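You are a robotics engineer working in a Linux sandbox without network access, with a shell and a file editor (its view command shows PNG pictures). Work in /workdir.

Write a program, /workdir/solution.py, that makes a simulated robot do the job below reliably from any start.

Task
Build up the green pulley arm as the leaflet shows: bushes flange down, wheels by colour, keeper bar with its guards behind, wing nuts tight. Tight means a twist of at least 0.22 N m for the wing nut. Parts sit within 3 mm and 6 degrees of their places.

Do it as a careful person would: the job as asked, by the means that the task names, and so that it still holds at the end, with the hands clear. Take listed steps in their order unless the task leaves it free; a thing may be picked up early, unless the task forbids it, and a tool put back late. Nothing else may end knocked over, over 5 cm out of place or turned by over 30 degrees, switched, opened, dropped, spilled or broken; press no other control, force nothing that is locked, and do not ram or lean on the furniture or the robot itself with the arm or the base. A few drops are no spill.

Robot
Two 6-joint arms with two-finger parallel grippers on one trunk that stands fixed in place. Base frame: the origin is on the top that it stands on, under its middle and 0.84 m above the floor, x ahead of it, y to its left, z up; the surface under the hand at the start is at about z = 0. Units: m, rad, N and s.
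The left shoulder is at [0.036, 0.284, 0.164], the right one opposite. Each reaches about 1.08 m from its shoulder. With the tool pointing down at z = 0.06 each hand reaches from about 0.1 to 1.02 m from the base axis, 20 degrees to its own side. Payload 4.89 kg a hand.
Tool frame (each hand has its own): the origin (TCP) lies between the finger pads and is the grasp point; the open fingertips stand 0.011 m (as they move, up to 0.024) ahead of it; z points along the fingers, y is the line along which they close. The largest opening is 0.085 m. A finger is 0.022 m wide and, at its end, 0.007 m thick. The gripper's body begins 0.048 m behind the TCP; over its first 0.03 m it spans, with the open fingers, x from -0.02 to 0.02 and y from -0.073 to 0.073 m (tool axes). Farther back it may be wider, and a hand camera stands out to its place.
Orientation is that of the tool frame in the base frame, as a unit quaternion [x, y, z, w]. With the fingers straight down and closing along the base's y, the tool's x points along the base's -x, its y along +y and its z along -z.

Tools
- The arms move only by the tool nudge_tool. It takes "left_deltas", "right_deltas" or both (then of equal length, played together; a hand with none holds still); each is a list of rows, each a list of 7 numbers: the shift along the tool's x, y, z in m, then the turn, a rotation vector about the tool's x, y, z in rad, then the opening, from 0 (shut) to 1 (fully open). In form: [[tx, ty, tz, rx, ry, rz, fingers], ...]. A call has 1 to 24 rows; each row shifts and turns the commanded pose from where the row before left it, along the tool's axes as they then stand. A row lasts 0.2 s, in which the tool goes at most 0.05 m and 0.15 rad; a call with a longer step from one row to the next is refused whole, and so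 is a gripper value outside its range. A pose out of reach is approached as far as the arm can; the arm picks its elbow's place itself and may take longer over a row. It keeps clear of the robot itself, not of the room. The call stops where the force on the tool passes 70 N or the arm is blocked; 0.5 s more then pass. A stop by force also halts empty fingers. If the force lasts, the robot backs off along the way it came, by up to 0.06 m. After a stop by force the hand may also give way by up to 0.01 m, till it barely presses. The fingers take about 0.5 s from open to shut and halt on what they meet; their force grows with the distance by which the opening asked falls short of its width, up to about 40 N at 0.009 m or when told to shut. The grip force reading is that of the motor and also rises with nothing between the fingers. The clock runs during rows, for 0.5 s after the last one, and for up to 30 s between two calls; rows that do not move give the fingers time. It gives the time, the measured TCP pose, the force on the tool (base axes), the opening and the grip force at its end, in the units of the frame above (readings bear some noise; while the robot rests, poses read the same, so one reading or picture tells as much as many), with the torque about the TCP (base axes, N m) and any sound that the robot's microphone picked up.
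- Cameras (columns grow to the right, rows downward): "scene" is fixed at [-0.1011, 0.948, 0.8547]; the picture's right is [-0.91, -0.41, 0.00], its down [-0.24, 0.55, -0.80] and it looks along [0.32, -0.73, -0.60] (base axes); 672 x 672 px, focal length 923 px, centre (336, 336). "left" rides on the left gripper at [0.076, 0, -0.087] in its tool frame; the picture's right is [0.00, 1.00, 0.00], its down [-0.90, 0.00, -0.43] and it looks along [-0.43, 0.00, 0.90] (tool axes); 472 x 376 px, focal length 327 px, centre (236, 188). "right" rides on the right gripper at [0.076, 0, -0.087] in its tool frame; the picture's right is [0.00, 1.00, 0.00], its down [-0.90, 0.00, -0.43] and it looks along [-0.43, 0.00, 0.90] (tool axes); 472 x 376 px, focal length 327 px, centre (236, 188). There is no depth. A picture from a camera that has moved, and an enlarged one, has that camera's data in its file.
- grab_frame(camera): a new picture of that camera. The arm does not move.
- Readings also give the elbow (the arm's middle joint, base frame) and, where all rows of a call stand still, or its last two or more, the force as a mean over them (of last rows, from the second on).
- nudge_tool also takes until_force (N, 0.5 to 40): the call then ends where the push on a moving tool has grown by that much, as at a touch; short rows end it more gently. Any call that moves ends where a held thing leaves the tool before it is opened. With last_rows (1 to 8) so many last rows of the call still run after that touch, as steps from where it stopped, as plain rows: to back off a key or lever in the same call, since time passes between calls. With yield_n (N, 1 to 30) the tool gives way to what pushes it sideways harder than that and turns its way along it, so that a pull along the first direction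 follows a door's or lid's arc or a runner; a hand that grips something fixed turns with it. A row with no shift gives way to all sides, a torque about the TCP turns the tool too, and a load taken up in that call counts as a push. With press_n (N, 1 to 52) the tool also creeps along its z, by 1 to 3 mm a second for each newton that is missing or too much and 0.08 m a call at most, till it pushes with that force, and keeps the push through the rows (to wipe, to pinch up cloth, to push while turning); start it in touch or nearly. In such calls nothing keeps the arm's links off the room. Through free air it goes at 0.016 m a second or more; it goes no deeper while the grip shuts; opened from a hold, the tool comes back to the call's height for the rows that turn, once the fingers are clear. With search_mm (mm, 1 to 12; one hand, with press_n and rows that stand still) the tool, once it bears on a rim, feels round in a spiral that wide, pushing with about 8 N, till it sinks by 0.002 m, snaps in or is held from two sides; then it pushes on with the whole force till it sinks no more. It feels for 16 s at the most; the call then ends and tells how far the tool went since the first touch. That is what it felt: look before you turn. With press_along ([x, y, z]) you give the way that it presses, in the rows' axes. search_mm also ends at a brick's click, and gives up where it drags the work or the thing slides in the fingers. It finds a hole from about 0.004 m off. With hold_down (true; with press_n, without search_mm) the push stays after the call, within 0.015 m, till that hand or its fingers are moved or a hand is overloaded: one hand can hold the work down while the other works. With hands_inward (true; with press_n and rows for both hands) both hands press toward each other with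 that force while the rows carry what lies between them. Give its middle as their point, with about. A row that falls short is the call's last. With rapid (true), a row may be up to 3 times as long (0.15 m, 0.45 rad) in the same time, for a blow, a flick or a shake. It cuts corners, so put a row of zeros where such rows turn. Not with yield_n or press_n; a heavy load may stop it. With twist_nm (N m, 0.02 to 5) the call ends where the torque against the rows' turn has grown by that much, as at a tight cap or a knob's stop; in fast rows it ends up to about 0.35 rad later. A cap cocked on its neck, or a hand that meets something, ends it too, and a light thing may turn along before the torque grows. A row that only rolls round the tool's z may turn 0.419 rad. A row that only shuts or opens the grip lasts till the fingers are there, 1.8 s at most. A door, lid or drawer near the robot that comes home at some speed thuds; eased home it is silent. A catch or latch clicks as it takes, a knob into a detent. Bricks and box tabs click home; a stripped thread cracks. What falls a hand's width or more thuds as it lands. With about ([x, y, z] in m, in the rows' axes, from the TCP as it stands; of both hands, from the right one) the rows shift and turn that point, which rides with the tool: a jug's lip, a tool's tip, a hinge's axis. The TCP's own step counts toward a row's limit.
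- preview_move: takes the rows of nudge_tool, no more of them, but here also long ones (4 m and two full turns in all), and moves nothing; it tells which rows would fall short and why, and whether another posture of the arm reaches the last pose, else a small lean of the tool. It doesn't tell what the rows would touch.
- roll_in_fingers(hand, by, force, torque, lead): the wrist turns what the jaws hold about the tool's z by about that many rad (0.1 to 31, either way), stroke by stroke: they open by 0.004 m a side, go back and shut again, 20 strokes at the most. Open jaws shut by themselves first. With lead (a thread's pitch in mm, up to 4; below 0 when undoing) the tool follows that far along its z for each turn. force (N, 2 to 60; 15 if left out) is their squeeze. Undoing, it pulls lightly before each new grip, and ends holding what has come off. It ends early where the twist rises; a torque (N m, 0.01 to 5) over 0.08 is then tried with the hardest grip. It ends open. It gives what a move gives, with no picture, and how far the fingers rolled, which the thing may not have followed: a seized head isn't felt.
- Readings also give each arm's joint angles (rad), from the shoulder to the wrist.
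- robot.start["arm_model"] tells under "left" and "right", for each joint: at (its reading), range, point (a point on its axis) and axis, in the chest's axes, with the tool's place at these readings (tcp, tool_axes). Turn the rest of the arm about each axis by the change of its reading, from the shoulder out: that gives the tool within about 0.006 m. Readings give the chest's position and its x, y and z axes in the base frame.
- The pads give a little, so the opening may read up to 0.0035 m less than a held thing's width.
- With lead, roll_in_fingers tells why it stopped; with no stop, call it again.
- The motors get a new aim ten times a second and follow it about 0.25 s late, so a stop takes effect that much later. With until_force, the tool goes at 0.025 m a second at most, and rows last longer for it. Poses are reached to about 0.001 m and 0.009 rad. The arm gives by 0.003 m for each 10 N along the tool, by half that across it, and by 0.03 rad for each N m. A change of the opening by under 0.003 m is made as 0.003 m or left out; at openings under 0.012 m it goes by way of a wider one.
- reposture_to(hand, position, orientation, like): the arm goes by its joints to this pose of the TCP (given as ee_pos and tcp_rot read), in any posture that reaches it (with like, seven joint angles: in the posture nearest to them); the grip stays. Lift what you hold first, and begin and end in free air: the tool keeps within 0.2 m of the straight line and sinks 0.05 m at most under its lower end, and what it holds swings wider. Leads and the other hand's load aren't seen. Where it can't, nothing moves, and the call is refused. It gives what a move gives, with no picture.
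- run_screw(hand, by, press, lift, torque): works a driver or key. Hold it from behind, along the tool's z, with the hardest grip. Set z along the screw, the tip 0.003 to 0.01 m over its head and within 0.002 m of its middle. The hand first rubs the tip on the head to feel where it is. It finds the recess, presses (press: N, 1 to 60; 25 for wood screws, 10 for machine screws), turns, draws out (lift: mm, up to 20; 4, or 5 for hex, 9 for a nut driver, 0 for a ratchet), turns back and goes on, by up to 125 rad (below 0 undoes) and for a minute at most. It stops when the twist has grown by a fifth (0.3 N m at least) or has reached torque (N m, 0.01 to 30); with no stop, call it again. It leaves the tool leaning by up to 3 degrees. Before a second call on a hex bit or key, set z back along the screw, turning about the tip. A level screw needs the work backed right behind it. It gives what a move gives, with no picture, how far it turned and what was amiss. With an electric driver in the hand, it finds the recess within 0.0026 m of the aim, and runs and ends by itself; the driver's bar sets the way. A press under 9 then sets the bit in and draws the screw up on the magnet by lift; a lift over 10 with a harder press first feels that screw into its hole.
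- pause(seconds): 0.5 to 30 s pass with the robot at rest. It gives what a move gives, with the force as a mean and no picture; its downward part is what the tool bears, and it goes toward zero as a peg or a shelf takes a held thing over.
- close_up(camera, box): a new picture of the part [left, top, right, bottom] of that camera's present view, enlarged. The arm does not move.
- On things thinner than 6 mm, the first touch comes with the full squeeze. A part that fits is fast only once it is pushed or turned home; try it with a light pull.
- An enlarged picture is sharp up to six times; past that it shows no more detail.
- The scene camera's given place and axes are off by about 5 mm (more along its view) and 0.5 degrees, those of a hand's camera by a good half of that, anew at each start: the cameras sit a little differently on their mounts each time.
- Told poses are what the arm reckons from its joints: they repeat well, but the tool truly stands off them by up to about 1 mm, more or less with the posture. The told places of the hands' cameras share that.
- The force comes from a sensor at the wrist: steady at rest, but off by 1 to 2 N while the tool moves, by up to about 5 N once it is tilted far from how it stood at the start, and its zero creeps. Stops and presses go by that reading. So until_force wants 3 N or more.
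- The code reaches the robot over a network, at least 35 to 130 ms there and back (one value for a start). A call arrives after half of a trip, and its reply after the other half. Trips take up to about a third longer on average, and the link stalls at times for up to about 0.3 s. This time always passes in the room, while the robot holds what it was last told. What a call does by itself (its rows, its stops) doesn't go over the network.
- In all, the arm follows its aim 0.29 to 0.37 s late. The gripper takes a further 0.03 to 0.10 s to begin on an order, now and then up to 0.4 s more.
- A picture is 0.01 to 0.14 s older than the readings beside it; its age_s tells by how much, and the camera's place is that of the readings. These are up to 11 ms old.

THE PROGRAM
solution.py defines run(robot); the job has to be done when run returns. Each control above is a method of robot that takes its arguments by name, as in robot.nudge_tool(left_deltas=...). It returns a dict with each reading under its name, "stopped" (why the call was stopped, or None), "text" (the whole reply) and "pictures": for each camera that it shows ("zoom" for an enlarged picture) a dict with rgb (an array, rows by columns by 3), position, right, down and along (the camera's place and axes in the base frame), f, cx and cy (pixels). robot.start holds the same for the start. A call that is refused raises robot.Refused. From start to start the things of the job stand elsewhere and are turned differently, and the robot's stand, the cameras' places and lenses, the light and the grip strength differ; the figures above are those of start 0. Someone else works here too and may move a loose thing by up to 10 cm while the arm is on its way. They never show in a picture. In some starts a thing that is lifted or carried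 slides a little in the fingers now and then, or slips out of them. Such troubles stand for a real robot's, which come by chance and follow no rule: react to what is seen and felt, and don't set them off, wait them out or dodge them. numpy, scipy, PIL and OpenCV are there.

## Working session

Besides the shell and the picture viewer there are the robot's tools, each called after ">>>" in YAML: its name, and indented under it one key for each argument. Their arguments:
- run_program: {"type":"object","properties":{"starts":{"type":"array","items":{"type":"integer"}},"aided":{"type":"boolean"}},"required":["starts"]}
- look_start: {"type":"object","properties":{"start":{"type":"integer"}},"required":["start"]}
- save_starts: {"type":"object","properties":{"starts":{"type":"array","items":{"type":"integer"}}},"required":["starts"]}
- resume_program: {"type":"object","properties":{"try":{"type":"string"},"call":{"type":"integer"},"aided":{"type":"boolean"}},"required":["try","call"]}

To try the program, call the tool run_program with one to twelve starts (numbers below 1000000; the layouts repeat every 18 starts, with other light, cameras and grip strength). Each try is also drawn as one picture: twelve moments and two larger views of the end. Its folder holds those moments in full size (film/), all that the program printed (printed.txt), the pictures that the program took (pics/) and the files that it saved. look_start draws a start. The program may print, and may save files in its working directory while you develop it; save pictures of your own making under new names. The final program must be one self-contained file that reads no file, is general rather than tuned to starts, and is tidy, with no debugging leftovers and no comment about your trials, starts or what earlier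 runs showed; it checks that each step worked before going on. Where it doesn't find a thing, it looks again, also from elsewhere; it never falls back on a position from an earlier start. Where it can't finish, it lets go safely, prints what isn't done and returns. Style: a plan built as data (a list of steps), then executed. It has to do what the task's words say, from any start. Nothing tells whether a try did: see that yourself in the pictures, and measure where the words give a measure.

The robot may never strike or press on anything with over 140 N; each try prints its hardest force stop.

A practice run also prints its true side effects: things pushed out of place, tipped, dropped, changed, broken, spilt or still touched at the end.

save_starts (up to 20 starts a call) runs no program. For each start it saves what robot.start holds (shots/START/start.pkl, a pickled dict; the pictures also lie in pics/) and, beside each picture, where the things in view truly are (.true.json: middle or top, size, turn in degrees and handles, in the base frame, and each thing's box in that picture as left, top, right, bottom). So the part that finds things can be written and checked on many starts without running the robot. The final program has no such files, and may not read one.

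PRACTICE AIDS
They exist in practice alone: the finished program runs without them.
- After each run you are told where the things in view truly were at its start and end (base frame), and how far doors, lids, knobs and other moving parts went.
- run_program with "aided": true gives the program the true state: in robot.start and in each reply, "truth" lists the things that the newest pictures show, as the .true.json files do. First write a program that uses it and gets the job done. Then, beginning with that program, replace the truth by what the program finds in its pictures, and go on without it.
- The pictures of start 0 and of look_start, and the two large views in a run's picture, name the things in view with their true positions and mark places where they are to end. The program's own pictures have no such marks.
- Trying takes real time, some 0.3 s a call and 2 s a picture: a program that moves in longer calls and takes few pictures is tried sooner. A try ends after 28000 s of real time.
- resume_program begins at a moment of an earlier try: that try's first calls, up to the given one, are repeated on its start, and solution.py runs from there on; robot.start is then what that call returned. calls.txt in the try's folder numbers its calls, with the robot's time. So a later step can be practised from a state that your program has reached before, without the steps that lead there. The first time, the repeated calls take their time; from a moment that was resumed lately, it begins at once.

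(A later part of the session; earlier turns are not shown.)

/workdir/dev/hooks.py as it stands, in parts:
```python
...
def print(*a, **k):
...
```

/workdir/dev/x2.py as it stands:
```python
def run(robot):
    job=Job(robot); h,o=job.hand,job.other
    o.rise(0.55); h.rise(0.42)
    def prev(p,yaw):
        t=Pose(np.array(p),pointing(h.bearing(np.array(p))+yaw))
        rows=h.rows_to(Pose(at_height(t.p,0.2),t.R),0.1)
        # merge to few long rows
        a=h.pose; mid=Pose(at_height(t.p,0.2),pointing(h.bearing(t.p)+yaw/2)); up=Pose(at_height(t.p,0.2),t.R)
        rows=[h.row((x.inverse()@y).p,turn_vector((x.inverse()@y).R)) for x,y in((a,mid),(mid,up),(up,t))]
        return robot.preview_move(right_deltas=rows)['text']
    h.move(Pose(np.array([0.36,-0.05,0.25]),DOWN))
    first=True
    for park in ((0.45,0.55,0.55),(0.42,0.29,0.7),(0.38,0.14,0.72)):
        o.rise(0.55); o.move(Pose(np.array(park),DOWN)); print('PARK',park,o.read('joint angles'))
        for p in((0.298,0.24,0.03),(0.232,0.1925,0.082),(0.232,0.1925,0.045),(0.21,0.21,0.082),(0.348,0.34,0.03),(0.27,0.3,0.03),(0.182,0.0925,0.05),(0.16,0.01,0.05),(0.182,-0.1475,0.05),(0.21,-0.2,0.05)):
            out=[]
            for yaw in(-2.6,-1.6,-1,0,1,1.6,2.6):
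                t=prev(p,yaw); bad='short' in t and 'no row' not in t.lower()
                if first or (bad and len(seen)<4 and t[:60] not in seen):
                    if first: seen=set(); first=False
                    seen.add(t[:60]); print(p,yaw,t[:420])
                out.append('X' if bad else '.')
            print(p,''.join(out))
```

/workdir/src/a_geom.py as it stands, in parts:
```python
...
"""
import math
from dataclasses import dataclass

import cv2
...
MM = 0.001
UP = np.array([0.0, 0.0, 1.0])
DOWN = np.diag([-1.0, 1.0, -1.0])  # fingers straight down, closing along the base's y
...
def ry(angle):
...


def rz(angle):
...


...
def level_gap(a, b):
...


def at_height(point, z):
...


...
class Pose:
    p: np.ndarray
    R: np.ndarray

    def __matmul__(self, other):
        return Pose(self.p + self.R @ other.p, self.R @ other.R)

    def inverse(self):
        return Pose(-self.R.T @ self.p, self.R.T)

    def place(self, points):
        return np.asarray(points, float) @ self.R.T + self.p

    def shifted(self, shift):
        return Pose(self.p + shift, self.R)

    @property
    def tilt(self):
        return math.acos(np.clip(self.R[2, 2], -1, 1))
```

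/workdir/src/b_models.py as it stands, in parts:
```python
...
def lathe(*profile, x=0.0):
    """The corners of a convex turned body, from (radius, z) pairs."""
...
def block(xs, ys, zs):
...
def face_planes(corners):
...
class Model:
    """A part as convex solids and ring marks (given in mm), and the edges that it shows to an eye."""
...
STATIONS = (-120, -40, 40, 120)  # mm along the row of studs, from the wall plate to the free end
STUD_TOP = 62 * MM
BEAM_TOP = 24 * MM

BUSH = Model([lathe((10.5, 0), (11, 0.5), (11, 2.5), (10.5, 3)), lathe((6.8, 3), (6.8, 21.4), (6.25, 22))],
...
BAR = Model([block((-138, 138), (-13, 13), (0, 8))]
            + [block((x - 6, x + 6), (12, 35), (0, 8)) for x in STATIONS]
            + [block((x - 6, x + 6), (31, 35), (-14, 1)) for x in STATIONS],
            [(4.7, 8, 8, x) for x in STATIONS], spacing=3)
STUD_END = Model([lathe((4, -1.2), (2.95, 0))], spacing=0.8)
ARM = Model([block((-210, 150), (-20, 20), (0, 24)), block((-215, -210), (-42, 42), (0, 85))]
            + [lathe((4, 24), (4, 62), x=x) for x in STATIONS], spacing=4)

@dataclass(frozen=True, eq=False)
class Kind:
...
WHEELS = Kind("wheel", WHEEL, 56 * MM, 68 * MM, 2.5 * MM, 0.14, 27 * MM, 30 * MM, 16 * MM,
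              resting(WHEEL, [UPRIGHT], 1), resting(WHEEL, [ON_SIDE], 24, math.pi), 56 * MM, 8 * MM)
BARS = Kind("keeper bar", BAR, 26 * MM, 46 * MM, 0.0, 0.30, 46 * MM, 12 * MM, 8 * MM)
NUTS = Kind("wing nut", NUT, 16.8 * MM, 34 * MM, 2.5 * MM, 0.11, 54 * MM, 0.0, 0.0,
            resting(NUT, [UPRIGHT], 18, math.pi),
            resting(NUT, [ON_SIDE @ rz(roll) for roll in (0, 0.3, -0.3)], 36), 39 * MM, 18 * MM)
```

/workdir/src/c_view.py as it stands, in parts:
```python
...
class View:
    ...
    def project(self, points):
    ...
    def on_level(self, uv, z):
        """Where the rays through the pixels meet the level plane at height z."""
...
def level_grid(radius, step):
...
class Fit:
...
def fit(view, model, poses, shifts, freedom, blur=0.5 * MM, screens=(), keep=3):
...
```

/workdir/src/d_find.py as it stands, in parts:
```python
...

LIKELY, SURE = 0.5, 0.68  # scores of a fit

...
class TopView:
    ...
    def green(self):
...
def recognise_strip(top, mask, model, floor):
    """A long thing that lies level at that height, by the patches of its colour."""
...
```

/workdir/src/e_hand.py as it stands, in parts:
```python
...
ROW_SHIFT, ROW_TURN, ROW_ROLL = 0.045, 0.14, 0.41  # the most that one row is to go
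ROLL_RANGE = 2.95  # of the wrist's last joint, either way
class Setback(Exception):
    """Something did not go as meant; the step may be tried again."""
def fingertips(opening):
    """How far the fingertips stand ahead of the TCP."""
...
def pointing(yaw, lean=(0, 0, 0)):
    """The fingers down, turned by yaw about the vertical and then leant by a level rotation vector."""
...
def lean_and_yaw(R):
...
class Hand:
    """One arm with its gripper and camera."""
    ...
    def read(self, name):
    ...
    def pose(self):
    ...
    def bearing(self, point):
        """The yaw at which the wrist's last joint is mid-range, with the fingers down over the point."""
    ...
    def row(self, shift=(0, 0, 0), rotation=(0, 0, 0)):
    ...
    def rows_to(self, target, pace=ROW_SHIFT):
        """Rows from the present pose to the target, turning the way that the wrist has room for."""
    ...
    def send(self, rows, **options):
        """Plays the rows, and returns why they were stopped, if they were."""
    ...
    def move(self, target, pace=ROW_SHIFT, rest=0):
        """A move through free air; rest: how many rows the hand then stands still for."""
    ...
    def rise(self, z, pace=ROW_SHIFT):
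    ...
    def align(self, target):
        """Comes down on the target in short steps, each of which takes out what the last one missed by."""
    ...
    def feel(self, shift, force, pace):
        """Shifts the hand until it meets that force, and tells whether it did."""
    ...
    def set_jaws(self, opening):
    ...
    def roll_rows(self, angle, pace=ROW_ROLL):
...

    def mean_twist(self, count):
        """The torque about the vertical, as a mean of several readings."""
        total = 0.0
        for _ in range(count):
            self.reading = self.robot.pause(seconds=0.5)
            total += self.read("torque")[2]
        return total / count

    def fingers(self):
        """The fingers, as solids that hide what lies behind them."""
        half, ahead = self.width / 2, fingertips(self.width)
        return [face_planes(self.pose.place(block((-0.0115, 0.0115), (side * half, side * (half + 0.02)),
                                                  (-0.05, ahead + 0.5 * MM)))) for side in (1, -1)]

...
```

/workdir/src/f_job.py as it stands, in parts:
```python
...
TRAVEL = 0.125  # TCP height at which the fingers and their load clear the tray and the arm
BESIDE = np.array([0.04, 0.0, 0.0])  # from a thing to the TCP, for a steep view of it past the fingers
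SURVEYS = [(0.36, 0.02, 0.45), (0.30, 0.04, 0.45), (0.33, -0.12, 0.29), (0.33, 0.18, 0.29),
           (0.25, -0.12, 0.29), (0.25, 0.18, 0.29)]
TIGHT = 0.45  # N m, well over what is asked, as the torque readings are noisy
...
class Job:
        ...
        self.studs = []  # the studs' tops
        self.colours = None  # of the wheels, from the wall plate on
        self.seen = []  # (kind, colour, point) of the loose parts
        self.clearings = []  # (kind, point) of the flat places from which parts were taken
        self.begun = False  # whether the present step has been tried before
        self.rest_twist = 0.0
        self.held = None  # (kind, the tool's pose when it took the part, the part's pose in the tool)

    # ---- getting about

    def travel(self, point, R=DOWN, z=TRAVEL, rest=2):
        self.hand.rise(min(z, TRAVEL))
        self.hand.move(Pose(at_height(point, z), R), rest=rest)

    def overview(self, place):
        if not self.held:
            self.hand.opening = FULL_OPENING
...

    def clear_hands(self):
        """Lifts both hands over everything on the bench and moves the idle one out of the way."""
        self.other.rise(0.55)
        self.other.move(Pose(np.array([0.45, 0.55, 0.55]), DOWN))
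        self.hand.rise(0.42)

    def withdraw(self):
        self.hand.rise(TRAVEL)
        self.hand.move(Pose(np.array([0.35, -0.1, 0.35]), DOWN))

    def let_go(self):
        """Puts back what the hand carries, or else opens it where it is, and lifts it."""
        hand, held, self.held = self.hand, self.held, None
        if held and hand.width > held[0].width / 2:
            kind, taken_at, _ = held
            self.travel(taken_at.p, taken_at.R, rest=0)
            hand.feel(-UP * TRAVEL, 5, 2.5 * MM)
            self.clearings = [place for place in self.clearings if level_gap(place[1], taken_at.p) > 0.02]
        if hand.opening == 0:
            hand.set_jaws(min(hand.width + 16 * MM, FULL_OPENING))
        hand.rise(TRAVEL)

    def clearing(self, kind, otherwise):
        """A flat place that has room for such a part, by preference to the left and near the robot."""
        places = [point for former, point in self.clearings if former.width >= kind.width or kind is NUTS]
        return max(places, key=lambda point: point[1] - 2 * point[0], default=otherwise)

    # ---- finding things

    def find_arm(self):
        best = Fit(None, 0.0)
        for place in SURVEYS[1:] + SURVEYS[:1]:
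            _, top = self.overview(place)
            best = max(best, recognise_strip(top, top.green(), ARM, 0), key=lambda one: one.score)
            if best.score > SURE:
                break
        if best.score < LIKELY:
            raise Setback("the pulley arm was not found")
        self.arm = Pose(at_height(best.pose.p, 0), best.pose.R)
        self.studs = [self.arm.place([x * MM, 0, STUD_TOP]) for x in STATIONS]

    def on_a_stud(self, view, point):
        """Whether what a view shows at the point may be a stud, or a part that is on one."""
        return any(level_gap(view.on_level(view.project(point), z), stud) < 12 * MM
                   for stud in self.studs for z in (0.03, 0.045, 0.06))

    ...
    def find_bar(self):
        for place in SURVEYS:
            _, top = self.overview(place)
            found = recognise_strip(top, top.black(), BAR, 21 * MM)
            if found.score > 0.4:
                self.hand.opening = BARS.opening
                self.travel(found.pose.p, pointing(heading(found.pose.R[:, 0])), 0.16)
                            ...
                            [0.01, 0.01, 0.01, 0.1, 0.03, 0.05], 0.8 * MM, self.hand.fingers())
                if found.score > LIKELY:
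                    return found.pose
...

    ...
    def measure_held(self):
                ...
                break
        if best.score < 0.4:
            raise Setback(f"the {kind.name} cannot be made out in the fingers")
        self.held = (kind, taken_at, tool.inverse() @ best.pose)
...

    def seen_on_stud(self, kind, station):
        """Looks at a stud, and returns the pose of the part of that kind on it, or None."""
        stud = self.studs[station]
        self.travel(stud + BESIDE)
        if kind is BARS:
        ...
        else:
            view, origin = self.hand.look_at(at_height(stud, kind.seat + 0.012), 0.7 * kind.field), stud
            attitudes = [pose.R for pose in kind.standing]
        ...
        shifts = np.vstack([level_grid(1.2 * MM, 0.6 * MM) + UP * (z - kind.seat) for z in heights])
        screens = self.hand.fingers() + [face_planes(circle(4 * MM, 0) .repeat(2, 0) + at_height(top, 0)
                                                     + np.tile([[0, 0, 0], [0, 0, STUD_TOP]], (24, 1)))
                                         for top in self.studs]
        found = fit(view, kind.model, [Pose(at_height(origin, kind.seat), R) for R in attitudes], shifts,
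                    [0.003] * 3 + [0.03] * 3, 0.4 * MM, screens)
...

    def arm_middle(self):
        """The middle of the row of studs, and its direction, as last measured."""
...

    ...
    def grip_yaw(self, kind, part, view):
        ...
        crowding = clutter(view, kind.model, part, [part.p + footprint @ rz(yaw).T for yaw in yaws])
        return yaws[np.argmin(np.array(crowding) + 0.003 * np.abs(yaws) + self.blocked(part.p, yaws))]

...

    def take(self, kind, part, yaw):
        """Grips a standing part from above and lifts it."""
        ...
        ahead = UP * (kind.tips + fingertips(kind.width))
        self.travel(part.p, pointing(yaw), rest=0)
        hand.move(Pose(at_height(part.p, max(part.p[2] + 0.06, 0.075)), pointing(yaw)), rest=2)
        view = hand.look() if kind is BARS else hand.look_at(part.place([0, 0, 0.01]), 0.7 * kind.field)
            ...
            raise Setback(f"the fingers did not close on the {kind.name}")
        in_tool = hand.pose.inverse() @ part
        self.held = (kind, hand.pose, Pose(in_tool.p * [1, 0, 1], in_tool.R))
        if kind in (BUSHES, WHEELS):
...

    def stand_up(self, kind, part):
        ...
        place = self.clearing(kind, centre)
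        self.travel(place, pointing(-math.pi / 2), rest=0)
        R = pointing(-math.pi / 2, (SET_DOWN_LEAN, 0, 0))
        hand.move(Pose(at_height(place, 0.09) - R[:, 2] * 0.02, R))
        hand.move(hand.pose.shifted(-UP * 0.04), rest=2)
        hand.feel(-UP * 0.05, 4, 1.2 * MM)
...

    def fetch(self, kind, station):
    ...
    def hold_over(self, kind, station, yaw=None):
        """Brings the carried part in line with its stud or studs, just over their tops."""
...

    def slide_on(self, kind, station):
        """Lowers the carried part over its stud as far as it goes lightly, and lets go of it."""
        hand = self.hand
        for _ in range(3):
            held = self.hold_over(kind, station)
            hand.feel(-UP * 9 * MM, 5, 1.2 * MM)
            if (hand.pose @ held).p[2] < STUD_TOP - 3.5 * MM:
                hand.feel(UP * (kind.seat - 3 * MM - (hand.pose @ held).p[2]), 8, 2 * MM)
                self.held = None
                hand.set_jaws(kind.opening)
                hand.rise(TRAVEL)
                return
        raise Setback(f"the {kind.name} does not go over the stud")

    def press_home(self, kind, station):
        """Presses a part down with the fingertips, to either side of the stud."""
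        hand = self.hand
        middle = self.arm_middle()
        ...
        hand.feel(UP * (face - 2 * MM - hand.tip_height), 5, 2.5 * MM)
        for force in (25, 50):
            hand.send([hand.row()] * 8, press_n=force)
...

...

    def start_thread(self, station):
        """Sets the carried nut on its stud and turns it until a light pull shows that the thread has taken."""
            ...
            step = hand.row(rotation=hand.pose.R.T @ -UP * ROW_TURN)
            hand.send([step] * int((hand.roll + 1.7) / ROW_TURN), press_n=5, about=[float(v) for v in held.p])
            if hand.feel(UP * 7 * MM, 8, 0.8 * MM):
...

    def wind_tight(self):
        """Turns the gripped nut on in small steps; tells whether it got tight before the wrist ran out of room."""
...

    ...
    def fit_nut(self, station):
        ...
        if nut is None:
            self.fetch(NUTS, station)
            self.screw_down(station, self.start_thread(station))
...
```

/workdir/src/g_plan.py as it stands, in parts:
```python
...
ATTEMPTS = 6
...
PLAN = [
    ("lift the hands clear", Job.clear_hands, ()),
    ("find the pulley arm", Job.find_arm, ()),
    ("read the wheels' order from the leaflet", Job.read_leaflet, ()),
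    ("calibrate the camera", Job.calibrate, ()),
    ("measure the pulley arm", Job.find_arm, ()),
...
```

```bash
cd /workdir && python3 - <<'E'
def sub(f, a, b):
    s=open(f).read()
    assert a in s, (f,a)
    open(f,'w').write(s.replace(a,b,1))
def cut(f, a, b, new):
    s=open(f).read(); i=s.index(a); j=s.index(b,i) if b else len(s)
    open(f,'w').write(s[:i]+new+s[j:])
B='src/b_models.py'
cut(B,'ARM = Model(','@dataclass(frozen','''

def stud(x):
    return lathe((4, 24), (4, 62), x=x)


def pulley_arm(wheels, bar):
    """The arm with its first so many wheels on it, and with or without the keeper bar."""
    solids = [block((-210, 150), (-20, 20), (0, 24)), block((-215, -210), (-42, 42), (0, 85))]
    solids += [stud(x) for x in STATIONS] + [lathe((28, 27), (28, 43), x=x) for x in STATIONS[:wheels]]
    solids += [piece / MM + 46 * UP for piece in BAR.pieces if bar]
    return Model(solids, spacing=4)


''')
sub(B,'BEAM_TOP = 24 * MM\n','')
H='src/e_hand.py'
cut(H,'    def mean_twist(','    def fingers(','')
sub(H,'''    @property
    def tip_height(self):''','''    @property
    def push(self):
        """The force with which the hand bears down."""
        return float(self.read("contact_force")[2])

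    @property
    def twist(self):
        """The torque with which the hand turns a thing clockwise, as seen from above."""
        return float(self.read("torque")[2])

    @property
    def tip_height(self):''')
J='src/f_job.py'
cut(J,'TIGHT = ','    # ---- getting about','''TIGHT = 0.38  # N m: well over what is asked, and well under what would drag the pulley arm round
STROKE_END = -1.15  # the wrist's roll at the end of a half turn; it leaves room for the tightening
SET_DOWN = pointing(math.pi / 2, (-1.05, 0, 0))  # the tool, when it sets a fallen part upright


class Job:
    def __init__(self, robot):
        self.hand, self.other = Hand(robot, "right"), Hand(robot, "left")
        self.arm = None  # pose of the pulley arm: x from its wall plate to its free end
        self.studs = []  # the studs' tops
        self.colours = None  # of the wheels, from the wall plate on
        self.begun = set()  # (kind, station) of the parts that the hand has set about
        self.fitted = set()  # and of those that are home
        self.seen = []  # (kind, colour, point) of the loose parts
        self.clearings = []  # (kind, point) of the flat places from which parts were taken
        self.failed_grips = []  # (point, yaw)
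        self.held = None  # (kind, the tool's pose when it took the part, the part's pose in the tool)

''')
cut(J,'    def clear_hands(','    def withdraw(','''    def clear_hands(self):
        """Lifts both hands. The idle arm rears up and turns inward, which takes its shoulder out of the way."""
        self.other.rise(0.55)
        self.other.move(Pose(np.array([0.36, 0.05, 0.95]), rz(-0.6) @ ry(-1.4) @ DOWN))
        self.hand.rise(0.42)

''')
cut(J,'    def clearing(','    # ---- finding things','''    def clearing(self, kind, otherwise):
        """A flat place that has room for such a part, by preference near the middle of the work."""
        places = [point for former, point in self.clearings if (former is WHEELS or kind is not WHEELS)
                  and all(level_gap(point, note[2]) > 0.045 for note in self.seen)]
        return min(places, key=lambda point: level_gap(point, self.arm.p), default=otherwise)

    def occupy(self, place):
        self.clearings = [clearing for clearing in self.clearings if level_gap(clearing[1], place) > 0.02]

''')
sub(J,'''            self.clearings = [place for place in self.clearings if level_gap(place[1], taken_at.p) > 0.02]
''','''            self.occupy(taken_at.p)
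''')
cut(J,'    def find_arm(','        if best.score < LIKELY:','''    def find_arm(self):
        """Finds the pulley arm by its colour or, where parts cover that, round where it last stood."""
        model = pulley_arm(sum(kind is WHEELS for kind, _ in self.fitted), (BARS, 1) in self.fitted)
        best = Fit(None, 0.0)
        for place in SURVEYS[1:] + SURVEYS[:1]:
            view, top = self.overview(place)
            best = max(best, recognise_strip(top, top.green(), model, 0), key=lambda one: one.score)
            if best.score < SURE and self.arm:
                poses = [Pose(self.arm.p, rz(0.025 * k) @ self.arm.R) for k in range(-20, 21)]
                nearby = fit(view, model, poses, level_grid(0.11, 3 * MM), [0.01, 0.01, 0.002, 0, 0, 0.05], 2 * MM,
                             keep=8)
                best = max(best, nearby, key=lambda one: one.score)
            if best.score > SURE:
                break
''')
cut(J,'''        if best.score < 0.4:
            raise Setback(f"the {kind.name} cannot''','    def seen_on_stud','''        if best.score > FAINT:
            self.held = (kind, taken_at, tool.inverse() @ best.pose)
        return self.held[2]

''')
cut(J,'        screens = self.hand.fingers() + [','        found = fit(view, kind.model, [Pose(at_height(origin','''        screens = self.hand.fingers() + [face_planes(stud(0) * MM + at_height(top, 0)) for top in self.studs]
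''')
s=open(J).read()
i=s.index('    def seen_on_stud'); j=s.index('    def arm_middle')
t=s[i:j].replace('stud = self.studs[station]','place = self.studs[station]').replace('stud + BESIDE','place + BESIDE').replace('at_height(stud, kind.seat + 0.012), 0.7 * kind.field), stud','at_height(place, kind.seat + 0.012), 0.7 * kind.field), place').replace('found.score > LIKELY','found.score > FAINT')
s=s[:i]+t+s[j:]
s=s.replace('''level_gap(view.on_level(view.project(point), z), stud) < 12 * MM
                   for stud in self.studs''','''level_gap(view.on_level(view.project(point), z), top) < 12 * MM
                   for top in self.studs''')
open(J,'w').write(s)
sub('src/d_find.py','LIKELY, SURE = 0.5, 0.68','FAINT, LIKELY, SURE = 0.38, 0.5, 0.68')
sub(J,'if found.score > 0.4:','if found.score > FAINT:')
cut(J,'        return yaws[np.argmin(','    def take(','''        tried = sum(np.cos(yaws - yaw) ** 8 for point, yaw in self.failed_grips if level_gap(point, part.p) < 0.01)
        return yaws[np.argmin(np.array(crowding) + 0.003 * np.abs(yaws) + tried)]

''')
sub(J,'''        self.travel(part.p, pointing(yaw), rest=0)
        hand.move(Pose(at_height(part.p, max''','''        self.failed_grips.append((part.p, yaw))
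        self.travel(part.p, pointing(yaw), rest=0)
        hand.move(Pose(at_height(part.p, max''')
sub(J,'''        in_tool = hand.pose.inverse() @ part
''','''        self.failed_grips.pop()
        in_tool = hand.pose.inverse() @ part
''')
cut(J,'        self.travel(place, pointing(-math.pi / 2), rest=0)','        hand.move(hand.pose.shifted(-UP * 0.04)','''        self.occupy(place)
        self.travel(place, pointing(lean_and_yaw(SET_DOWN)[1]), rest=0)
        hand.move(Pose(at_height(place, 0.09) - SET_DOWN[:, 2] * 0.02, SET_DOWN))
''')
cut(J,'    def slide_on(','    def press_home(','''    def slide_on(self, kind, station):
        """Lowers the carried part over its stud as far as it goes lightly, and lets go of it."""
        hand = self.hand
        for depth in (9 * MM, 9 * MM, 3.5 * MM):
            held = self.hold_over(kind, station)
            hand.feel(-UP * 9 * MM, 5, 1.2 * MM)
            if (hand.pose @ held).p[2] > STUD_TOP - 1.5 * MM:
                continue
            borne = hand.feel(UP * (kind.seat - 5 * MM - (hand.pose @ held).p[2]), 11, 2 * MM)
            underside = (hand.pose @ held).p[2]
            if underside < STUD_TOP - depth and (borne or underside > kind.seat - 3.5 * MM):
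                self.held = None
                hand.set_jaws(kind.opening)
                return hand.rise(TRAVEL)
        raise Setback(f"the {kind.name} does not go over the stud")

''')
cut(J,'        for force in (25, 50):','    def start_thread(','''        for _ in range(14):
            hand.send(hand.rows_to(hand.pose.shifted(-UP * 3.9 * MM), 1 * MM))
            if hand.push > (20 if hand.tip_height < face + 0.3 * MM else 48):
                break
        hand.rise(TRAVEL)

    def resume(self, kind, station):
        """The pose of a part that an earlier attempt has left on its stud, or None."""
        part = self.seen_on_stud(kind, station) if (kind, station) in self.begun else None
        self.begun.add((kind, station))
        return part

    def fit_part(self, kind, station):
        """Sees to it that the part is on its stud and home."""
        part = self.resume(kind, station)
        if part is None:
            self.fetch(kind, station)
            self.slide_on(kind, station)
            part = self.seen_on_stud(kind, station)
        if part is not None and (kind is WHEELS or part.p[2] > kind.seat + 1.8 * MM):
            self.press_home(kind, station)
            part = self.seen_on_stud(kind, station)
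        if part is None or part.p[2] > kind.seat + 1.8 * MM:
            raise Setback(f"the {kind.name} is not home")
        self.fitted.add((kind, station))

''')
sub(J,'+ 2.6)','+ 2.75)')
sub(J,'int((hand.roll + 1.7) / ROW_TURN)','round((hand.roll - STROKE_END) / ROW_TURN)')
cut(J,'    def wind_tight(','            self.fetch(NUTS, station)','''    def wind_tight(self, at_rest):
        """Turns the gripped nut on in small steps, until two in a row have met the full twist."""
        hand, twists = self.hand, [0.0, 0.0]
        while min(twists[-2:]) < TIGHT:
            if hand.roll < 0.08 - ROLL_RANGE or len(twists) > 26:
                raise Setback("the wing nut is not tight yet")
            hand.send(hand.roll_rows(0.08, 0.04))
            twists.append(hand.twist - at_rest)

    def screw_down(self, station, wings):
        """Runs a started nut down in half turns and tightens it. wings: the heading of its wings."""
        hand, place = self.hand, self.studs[station]
        lowest = hand.bearing(place) + STROKE_END + 0.3
        hand.opening = 0.05
        grip = Pose(at_height(place, NUTS.seat + 3.5 * MM + fingertips(NUTS.width)),
                    pointing(lowest + (wings - lowest) % math.pi))
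        if level_gap(hand.pose.p, place) > 5 * MM:
            self.travel(place, grip.R, rest=0)
        else:
            hand.send(hand.roll_rows(-2.9))
        hand.align(grip)
        for _ in range(20):
            at_rest = hand.twist
            hand.set_jaws(0)
            if abs(hand.width - NUTS.width) > 2.5 * MM:
                raise Setback("the fingers did not close on the wing nut's hub")
            if hand.send(hand.roll_rows(hand.roll - STROKE_END), twist_nm=0.12):
                self.wind_tight(at_rest)
                hand.set_jaws(0.05)
                return hand.rise(TRAVEL)
            hand.opening = 0.05
            hand.send([hand.row()] + hand.roll_rows(-math.pi))
        raise Setback("the wing nut does not get tight")

    def fit_nut(self, station):
        nut = self.resume(NUTS, station)
        if nut is None:
''')
G='src/g_plan.py'
cut(G,'def run(robot):',None,'''def run(robot):
    job = Job(robot)
    troubles = (Setback, robot.Refused)
    for index, (name, action, arguments) in enumerate(PLAN):
        for _ in range(ATTEMPTS):
            try:
                action(job, *arguments)
                break
            except troubles as trouble:
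                print(f"{name}: {trouble}")
                with suppress(*troubles):
                    job.let_go()
        else:
            with suppress(*troubles):
                job.withdraw()
            print("Not done:", "; ".join(step[0] for step in PLAN[index:]))
            return
    print("The pulley arm is built up.")
''')
sub('src/a_geom.py','import math\n','import math\nfrom contextlib import suppress\n')
s=open('dev/x2.py').read()
s=s.replace("o.rise(0.55); h.rise(0.42)","job.clear_hands()").replace("((0.45,0.55,0.55),(0.42,0.29,0.7),(0.38,0.14,0.72))","(0,)").replace("o.rise(0.55); o.move(Pose(np.array(park),DOWN)); ","")
s=s.replace("(0.21,0.21,0.082),","(0.21,0.21,0.082),(0.18,0.2,0.03),(0.13,0.1,0.03),(0.13,-0.15,0.03),(0.25,0.38,0.03),").replace("t[:420]","t[:200]")
s+='''    for place in SURVEYS: job.overview(place)
    h.move(Pose(np.array([0.39,0.085,0.125]),pointing(math.pi/2))); h.move(Pose(np.array([0.39,0.1,0.1]),SET_DOWN)); print(h.read('joint angles')); robot.grab_frame(camera='scene')
'''
open('dev/x2.py','w').write(s)
E
./build.sh dev/x2.py
```

```text
(no output)
```

>>> run_program:
  starts: [14]
  aided: true

```text
start 14: the program ran to its end; ended at 38 s after 117 calls; force stops 0; side effects: none; picture: runs/019_start14/film.png
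truly, at the start (base frame, m): green pulley arm middle [0.232, 0.106, 0.043], turned -90.0 degrees; brass bush middle [0.348, 0.34, 0.015], turned -90.0 degrees; red pulley wheel middle [0.442, -0.043, 0.012], turned 164.0 degrees; brass bush middle [0.348, 0.29, 0.015], turned -90.0 degrees; yellow pulley wheel middle [0.43, 0.333, 0.012], turned -90.0 degrees; brass bush middle [0.433, 0.19, 0.015], turned -90.0 degrees; white pulley wheel middle [0.43, -0.123, 0.012], turned -90.0 degrees; brass bush middle [0.433, 0.135, 0.015], turned -90.0 degrees; blue pulley wheel middle [0.43, 0.251, 0.012], turned -90.0 degrees; black keeper bar middle [0.356, 0.105, 0.018], turned -90.0 degrees; wing nut middle [0.433, 0.075, 0.015], turned -180.0 degrees; wing nut middle [0.433, 0.017, 0.015], turned -180.0 degrees; wing nut middle [0.348, -0.073, 0.015], turned -180.0 degrees; wing nut middle [0.369, -0.124, 0.012], turned 19.0 degrees; spray bottle trigger middle [0.65, 0.284, 0.225], turned to -0.0 degrees (shut 0.0, open 20.0); stud press lever middle [0.456, 0.51, 0.322], turned to -0.0 degrees (shut 0.0, open 38.0)
truly, at the end (base frame, m): green pulley arm middle [0.232, 0.106, 0.043], turned -90.0 degrees; brass bush middle [0.348, 0.34, 0.015], turned -90.0 degrees; red pulley wheel middle [0.442, -0.043, 0.012], turned 164.0 degrees; brass bush middle [0.348, 0.29, 0.015], turned -90.0 degrees; yellow pulley wheel middle [0.43, 0.333, 0.012], turned -90.0 degrees; brass bush middle [0.433, 0.19, 0.015], turned -90.0 degrees; white pulley wheel middle [0.43, -0.123, 0.012], turned -90.0 degrees; brass bush middle [0.433, 0.135, 0.015], turned -90.0 degrees; blue pulley wheel middle [0.43, 0.251, 0.012], turned -90.0 degrees; black keeper bar middle [0.356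, 0.105, 0.018], turned -90.0 degrees; wing nut middle [0.433, 0.075, 0.015], turned -180.0 degrees; wing nut middle [0.433, 0.017, 0.015], turned -180.0 degrees; wing nut middle [0.348, -0.073, 0.015], turned -180.0 degrees; wing nut middle [0.369, -0.124, 0.012], turned 19.0 degrees; long beige tray middle [0.388, 0.105, 0.011], turned -90.0 degrees; pulley arm leaflet middle [0.605, 0.022, 0.133], turned -90.0 degrees
truly, parts that move: spray bottle trigger turns from 0 (shut) to 20 (open) degrees: -0 at the start, -0 to -0 on the way, -0 at the end; stud press lever turns from 0 (shut) to 38 (open) degrees: -0 at the start, -0 to -0 on the way, -0 at the end; bag sealer arm turns from 0 (shut) to 24 (open) degrees: -0 at the start, -0 to -0 on the way, -0 at the end
PARK 0 [ 0.604 -0.098  0.     0.77   2.066  1.569  0.003]
(0.298, 0.24, 0.03) -2.6 every row is in reach
(0.298, 0.24, 0.03) .......
(0.232, 0.1925, 0.082) .......
(0.232, 0.1925, 0.045) .......
(0.21, 0.21, 0.082) .......
(0.18, 0.2, 0.03) .......
(0.13, 0.1, 0.03) .......
(0.13, -0.15, 0.03) .......
(0.25, 0.38, 0.03) .......
(0.348, 0.34, 0.03) .......
(0.27, 0.3, 0.03) .......
(0.182, 0.0925, 0.05) .......
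(0.16, 0.01, 0.05) .......
(0.182, -0.1475, 0.05) .......
(0.21, -0.2, 0.05) .......
[ 0.979  0.977  0.     0.846  0.866  2.08  -0.323]
```

```bash
cd /workdir && ls && ls runs | tail -20 && wc -l src/*.py dev/*.py && cat build.sh && cat dev/hooks.py
```

```text
build.sh
dev
pics
runs
shots
solution.py
src
start0
view
012_start15
012_start16
012_start2
012_start4
012_start5
012_start7
012_start8
014_start13
014_start16
014_start7
015_start0
015_start1
015_start11
015_start14
015_start4
015_start8
016_start11
017_start0
018_start0
019_start14
    83 src/a_geom.py
   150 src/b_models.py
   143 src/c_view.py
   186 src/d_find.py
   157 src/e_hand.py
   468 src/f_job.py
    37 src/g_plan.py
    94 dev/base.py
    48 dev/c1.py
    16 dev/e1.py
    26 dev/e10.py
    13 dev/e2.py
    30 dev/e3.py
    48 dev/e4.py
    51 dev/e5.py
    34 dev/e6.py
    31 dev/e7.py
    42 dev/e8.py
    44 dev/e9.py
    61 dev/hooks.py
    15 dev/lg.py
    13 dev/meas.py
    12 dev/multi.py
    13 dev/sheet.py
    11 dev/show.py
    29 dev/t.py
    14 dev/v1.py
    46 dev/v2.py
    14 dev/v3.py
    21 dev/v4.py
    13 dev/v5.py
    17 dev/v6.py
    11 dev/v7.py
     5 dev/v8.py
    10 dev/v9.py
     1 dev/x1.py
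    25 dev/x2.py
    24 dev/x3.py
  2056 total
#!/bin/bash
# build.sh [extra dev files]
cd /workdir; cat src/[a-z]_*.py "$@" > solution.py; python3 -c "exec(open('/workdir/solution.py').read().replace(\"open('log.txt', 'w', buffering=1)\",'None'))"


# ================= development hooks =================
import pickle as _pk, traceback as _tb, time as _tm
np.set_printoptions(suppress=True, linewidth=250, precision=1)
_log = open('log.txt', 'w', buffering=1); _fits = []; _S = {'n': 0, 't': 0, 'truth': None}
def _w(*a): print(f"{_S['t']:6.1f} #{_S['n']}", *a, file=_log)
_NAMES = {id(v): k for k, v in list(globals().items()) if isinstance(v, Model)}
class _Robot:
    def __init__(s, r): s._r = r; s.start = r.start; s.Refused = r.Refused
    def __getattr__(s, name):
        def call(**kw):
            out = getattr(s._r, name)(**kw); _S['n'] += 1; _S['t'] = out.get('time_s', _S['t'])
            if out.get('truth'): _S['truth'] = out['truth']
            for p in out.get('pictures', {}).values(): p['n'] = _S['n']
            if 'right_ee_pos' in out and 'left_deltas' not in kw:
                R = Rotation.from_quat(out['right_tcp_rot']).as_matrix(); lean, yaw = lean_and_yaw(R)
                import inspect
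                who = [f.function for f in inspect.stack()[1:7] if f.function not in ('send', 'run', '_run')][:3]
                snd = [l for l in out['text'].split('\n') if any(k in l for k in ('sound', 'heard', 'thud', 'crack', 'click'))]
                _w('/'.join(who), {k: v for k, v in kw.items() if k not in ('right_deltas', 'about', 'seconds')} or '', 'p', np.array(out['right_ee_pos']) * 1000,
                   f"ln {np.degrees(lean[:2])} yw {math.degrees(yaw):.1f} j {out['right_joint angles'][6]:.2f} F", out['right_contact_force'], 'Tz', out['right_torque'][2], f"w {out['right_width']*1000:.1f}", (out['stopped'] or '')[:75], *snd)
            return out
        return call
_vi = View.__init__
def _vinit(s, picture, lens): _vi(s, picture, lens); s.n = picture.get('n', 0); s.lens = lens
View.__init__ = _vinit
_fit = fit
def fit(view, model, poses, shifts, freedom, blur=0.5 * MM, screens=(), keep=3):
    import inspect
    f = _fit(view, model, poses, shifts, freedom, blur, screens, keep)
    who = '/'.join(x.function for x in inspect.stack()[1:3])
    _fits.append((view.n, _NAMES[id(model)], f.pose.p, f.pose.R, f.score, view.lens, list(screens), who))
    _w('  FIT', who, _NAMES[id(model)], f'{f.score:.2f}', f.pose.p * 1000, f'tilt {math.degrees(f.pose.tilt):.1f} hd {math.degrees(heading(f.pose.R[:, 0])):.1f}')
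    return f
def _wrapm(name):
    f = getattr(Job, name)
    def g(s, *a, **k):
        r = f(s, *a, **k)
        if name == 'measure_held': _w('  HELD', r.p * 1000, np.degrees(turn_vector(r.R @ DOWN))[:2] if 0 else np.degrees(r.R[:2, 2]))
        if name == 'grip_yaw': _w('  YAW', round(math.degrees(r)))
        return r
    setattr(Job, name, g)
for _n in ('measure_held', 'grip_yaw'): _wrapm(_n)
_print = print
def print(*a, **k):
    if 'file' not in k: _w('!!', *a); a = (f"[{_S['t']:.0f}s #{_S['n']}]", *a)
    _print(*a, **k)
def _step(name, action):
    def g(job, *a):
        _w('== STEP', name); _S['job'] = job; action(job, *a)
        if action is Job.calibrate: _w('LENS', job.hand.lens * 1000)
        if action is Job.read_leaflet: _w('COLOURS', job.colours)
    return g
PLAN = [(n, _step(n, a), r) for n, a, r in PLAN]
_run = run
def run(robot):
    t0 = _tm.process_time()
    try: _run(_Robot(robot))
    except Exception: _tb.print_exc(); _tb.print_exc(file=_log)
    _pk.dump(_fits, open('fits.pkl', 'wb')); _print('time', _S['t'], 'cpu', round(_tm.process_time() - t0))
```

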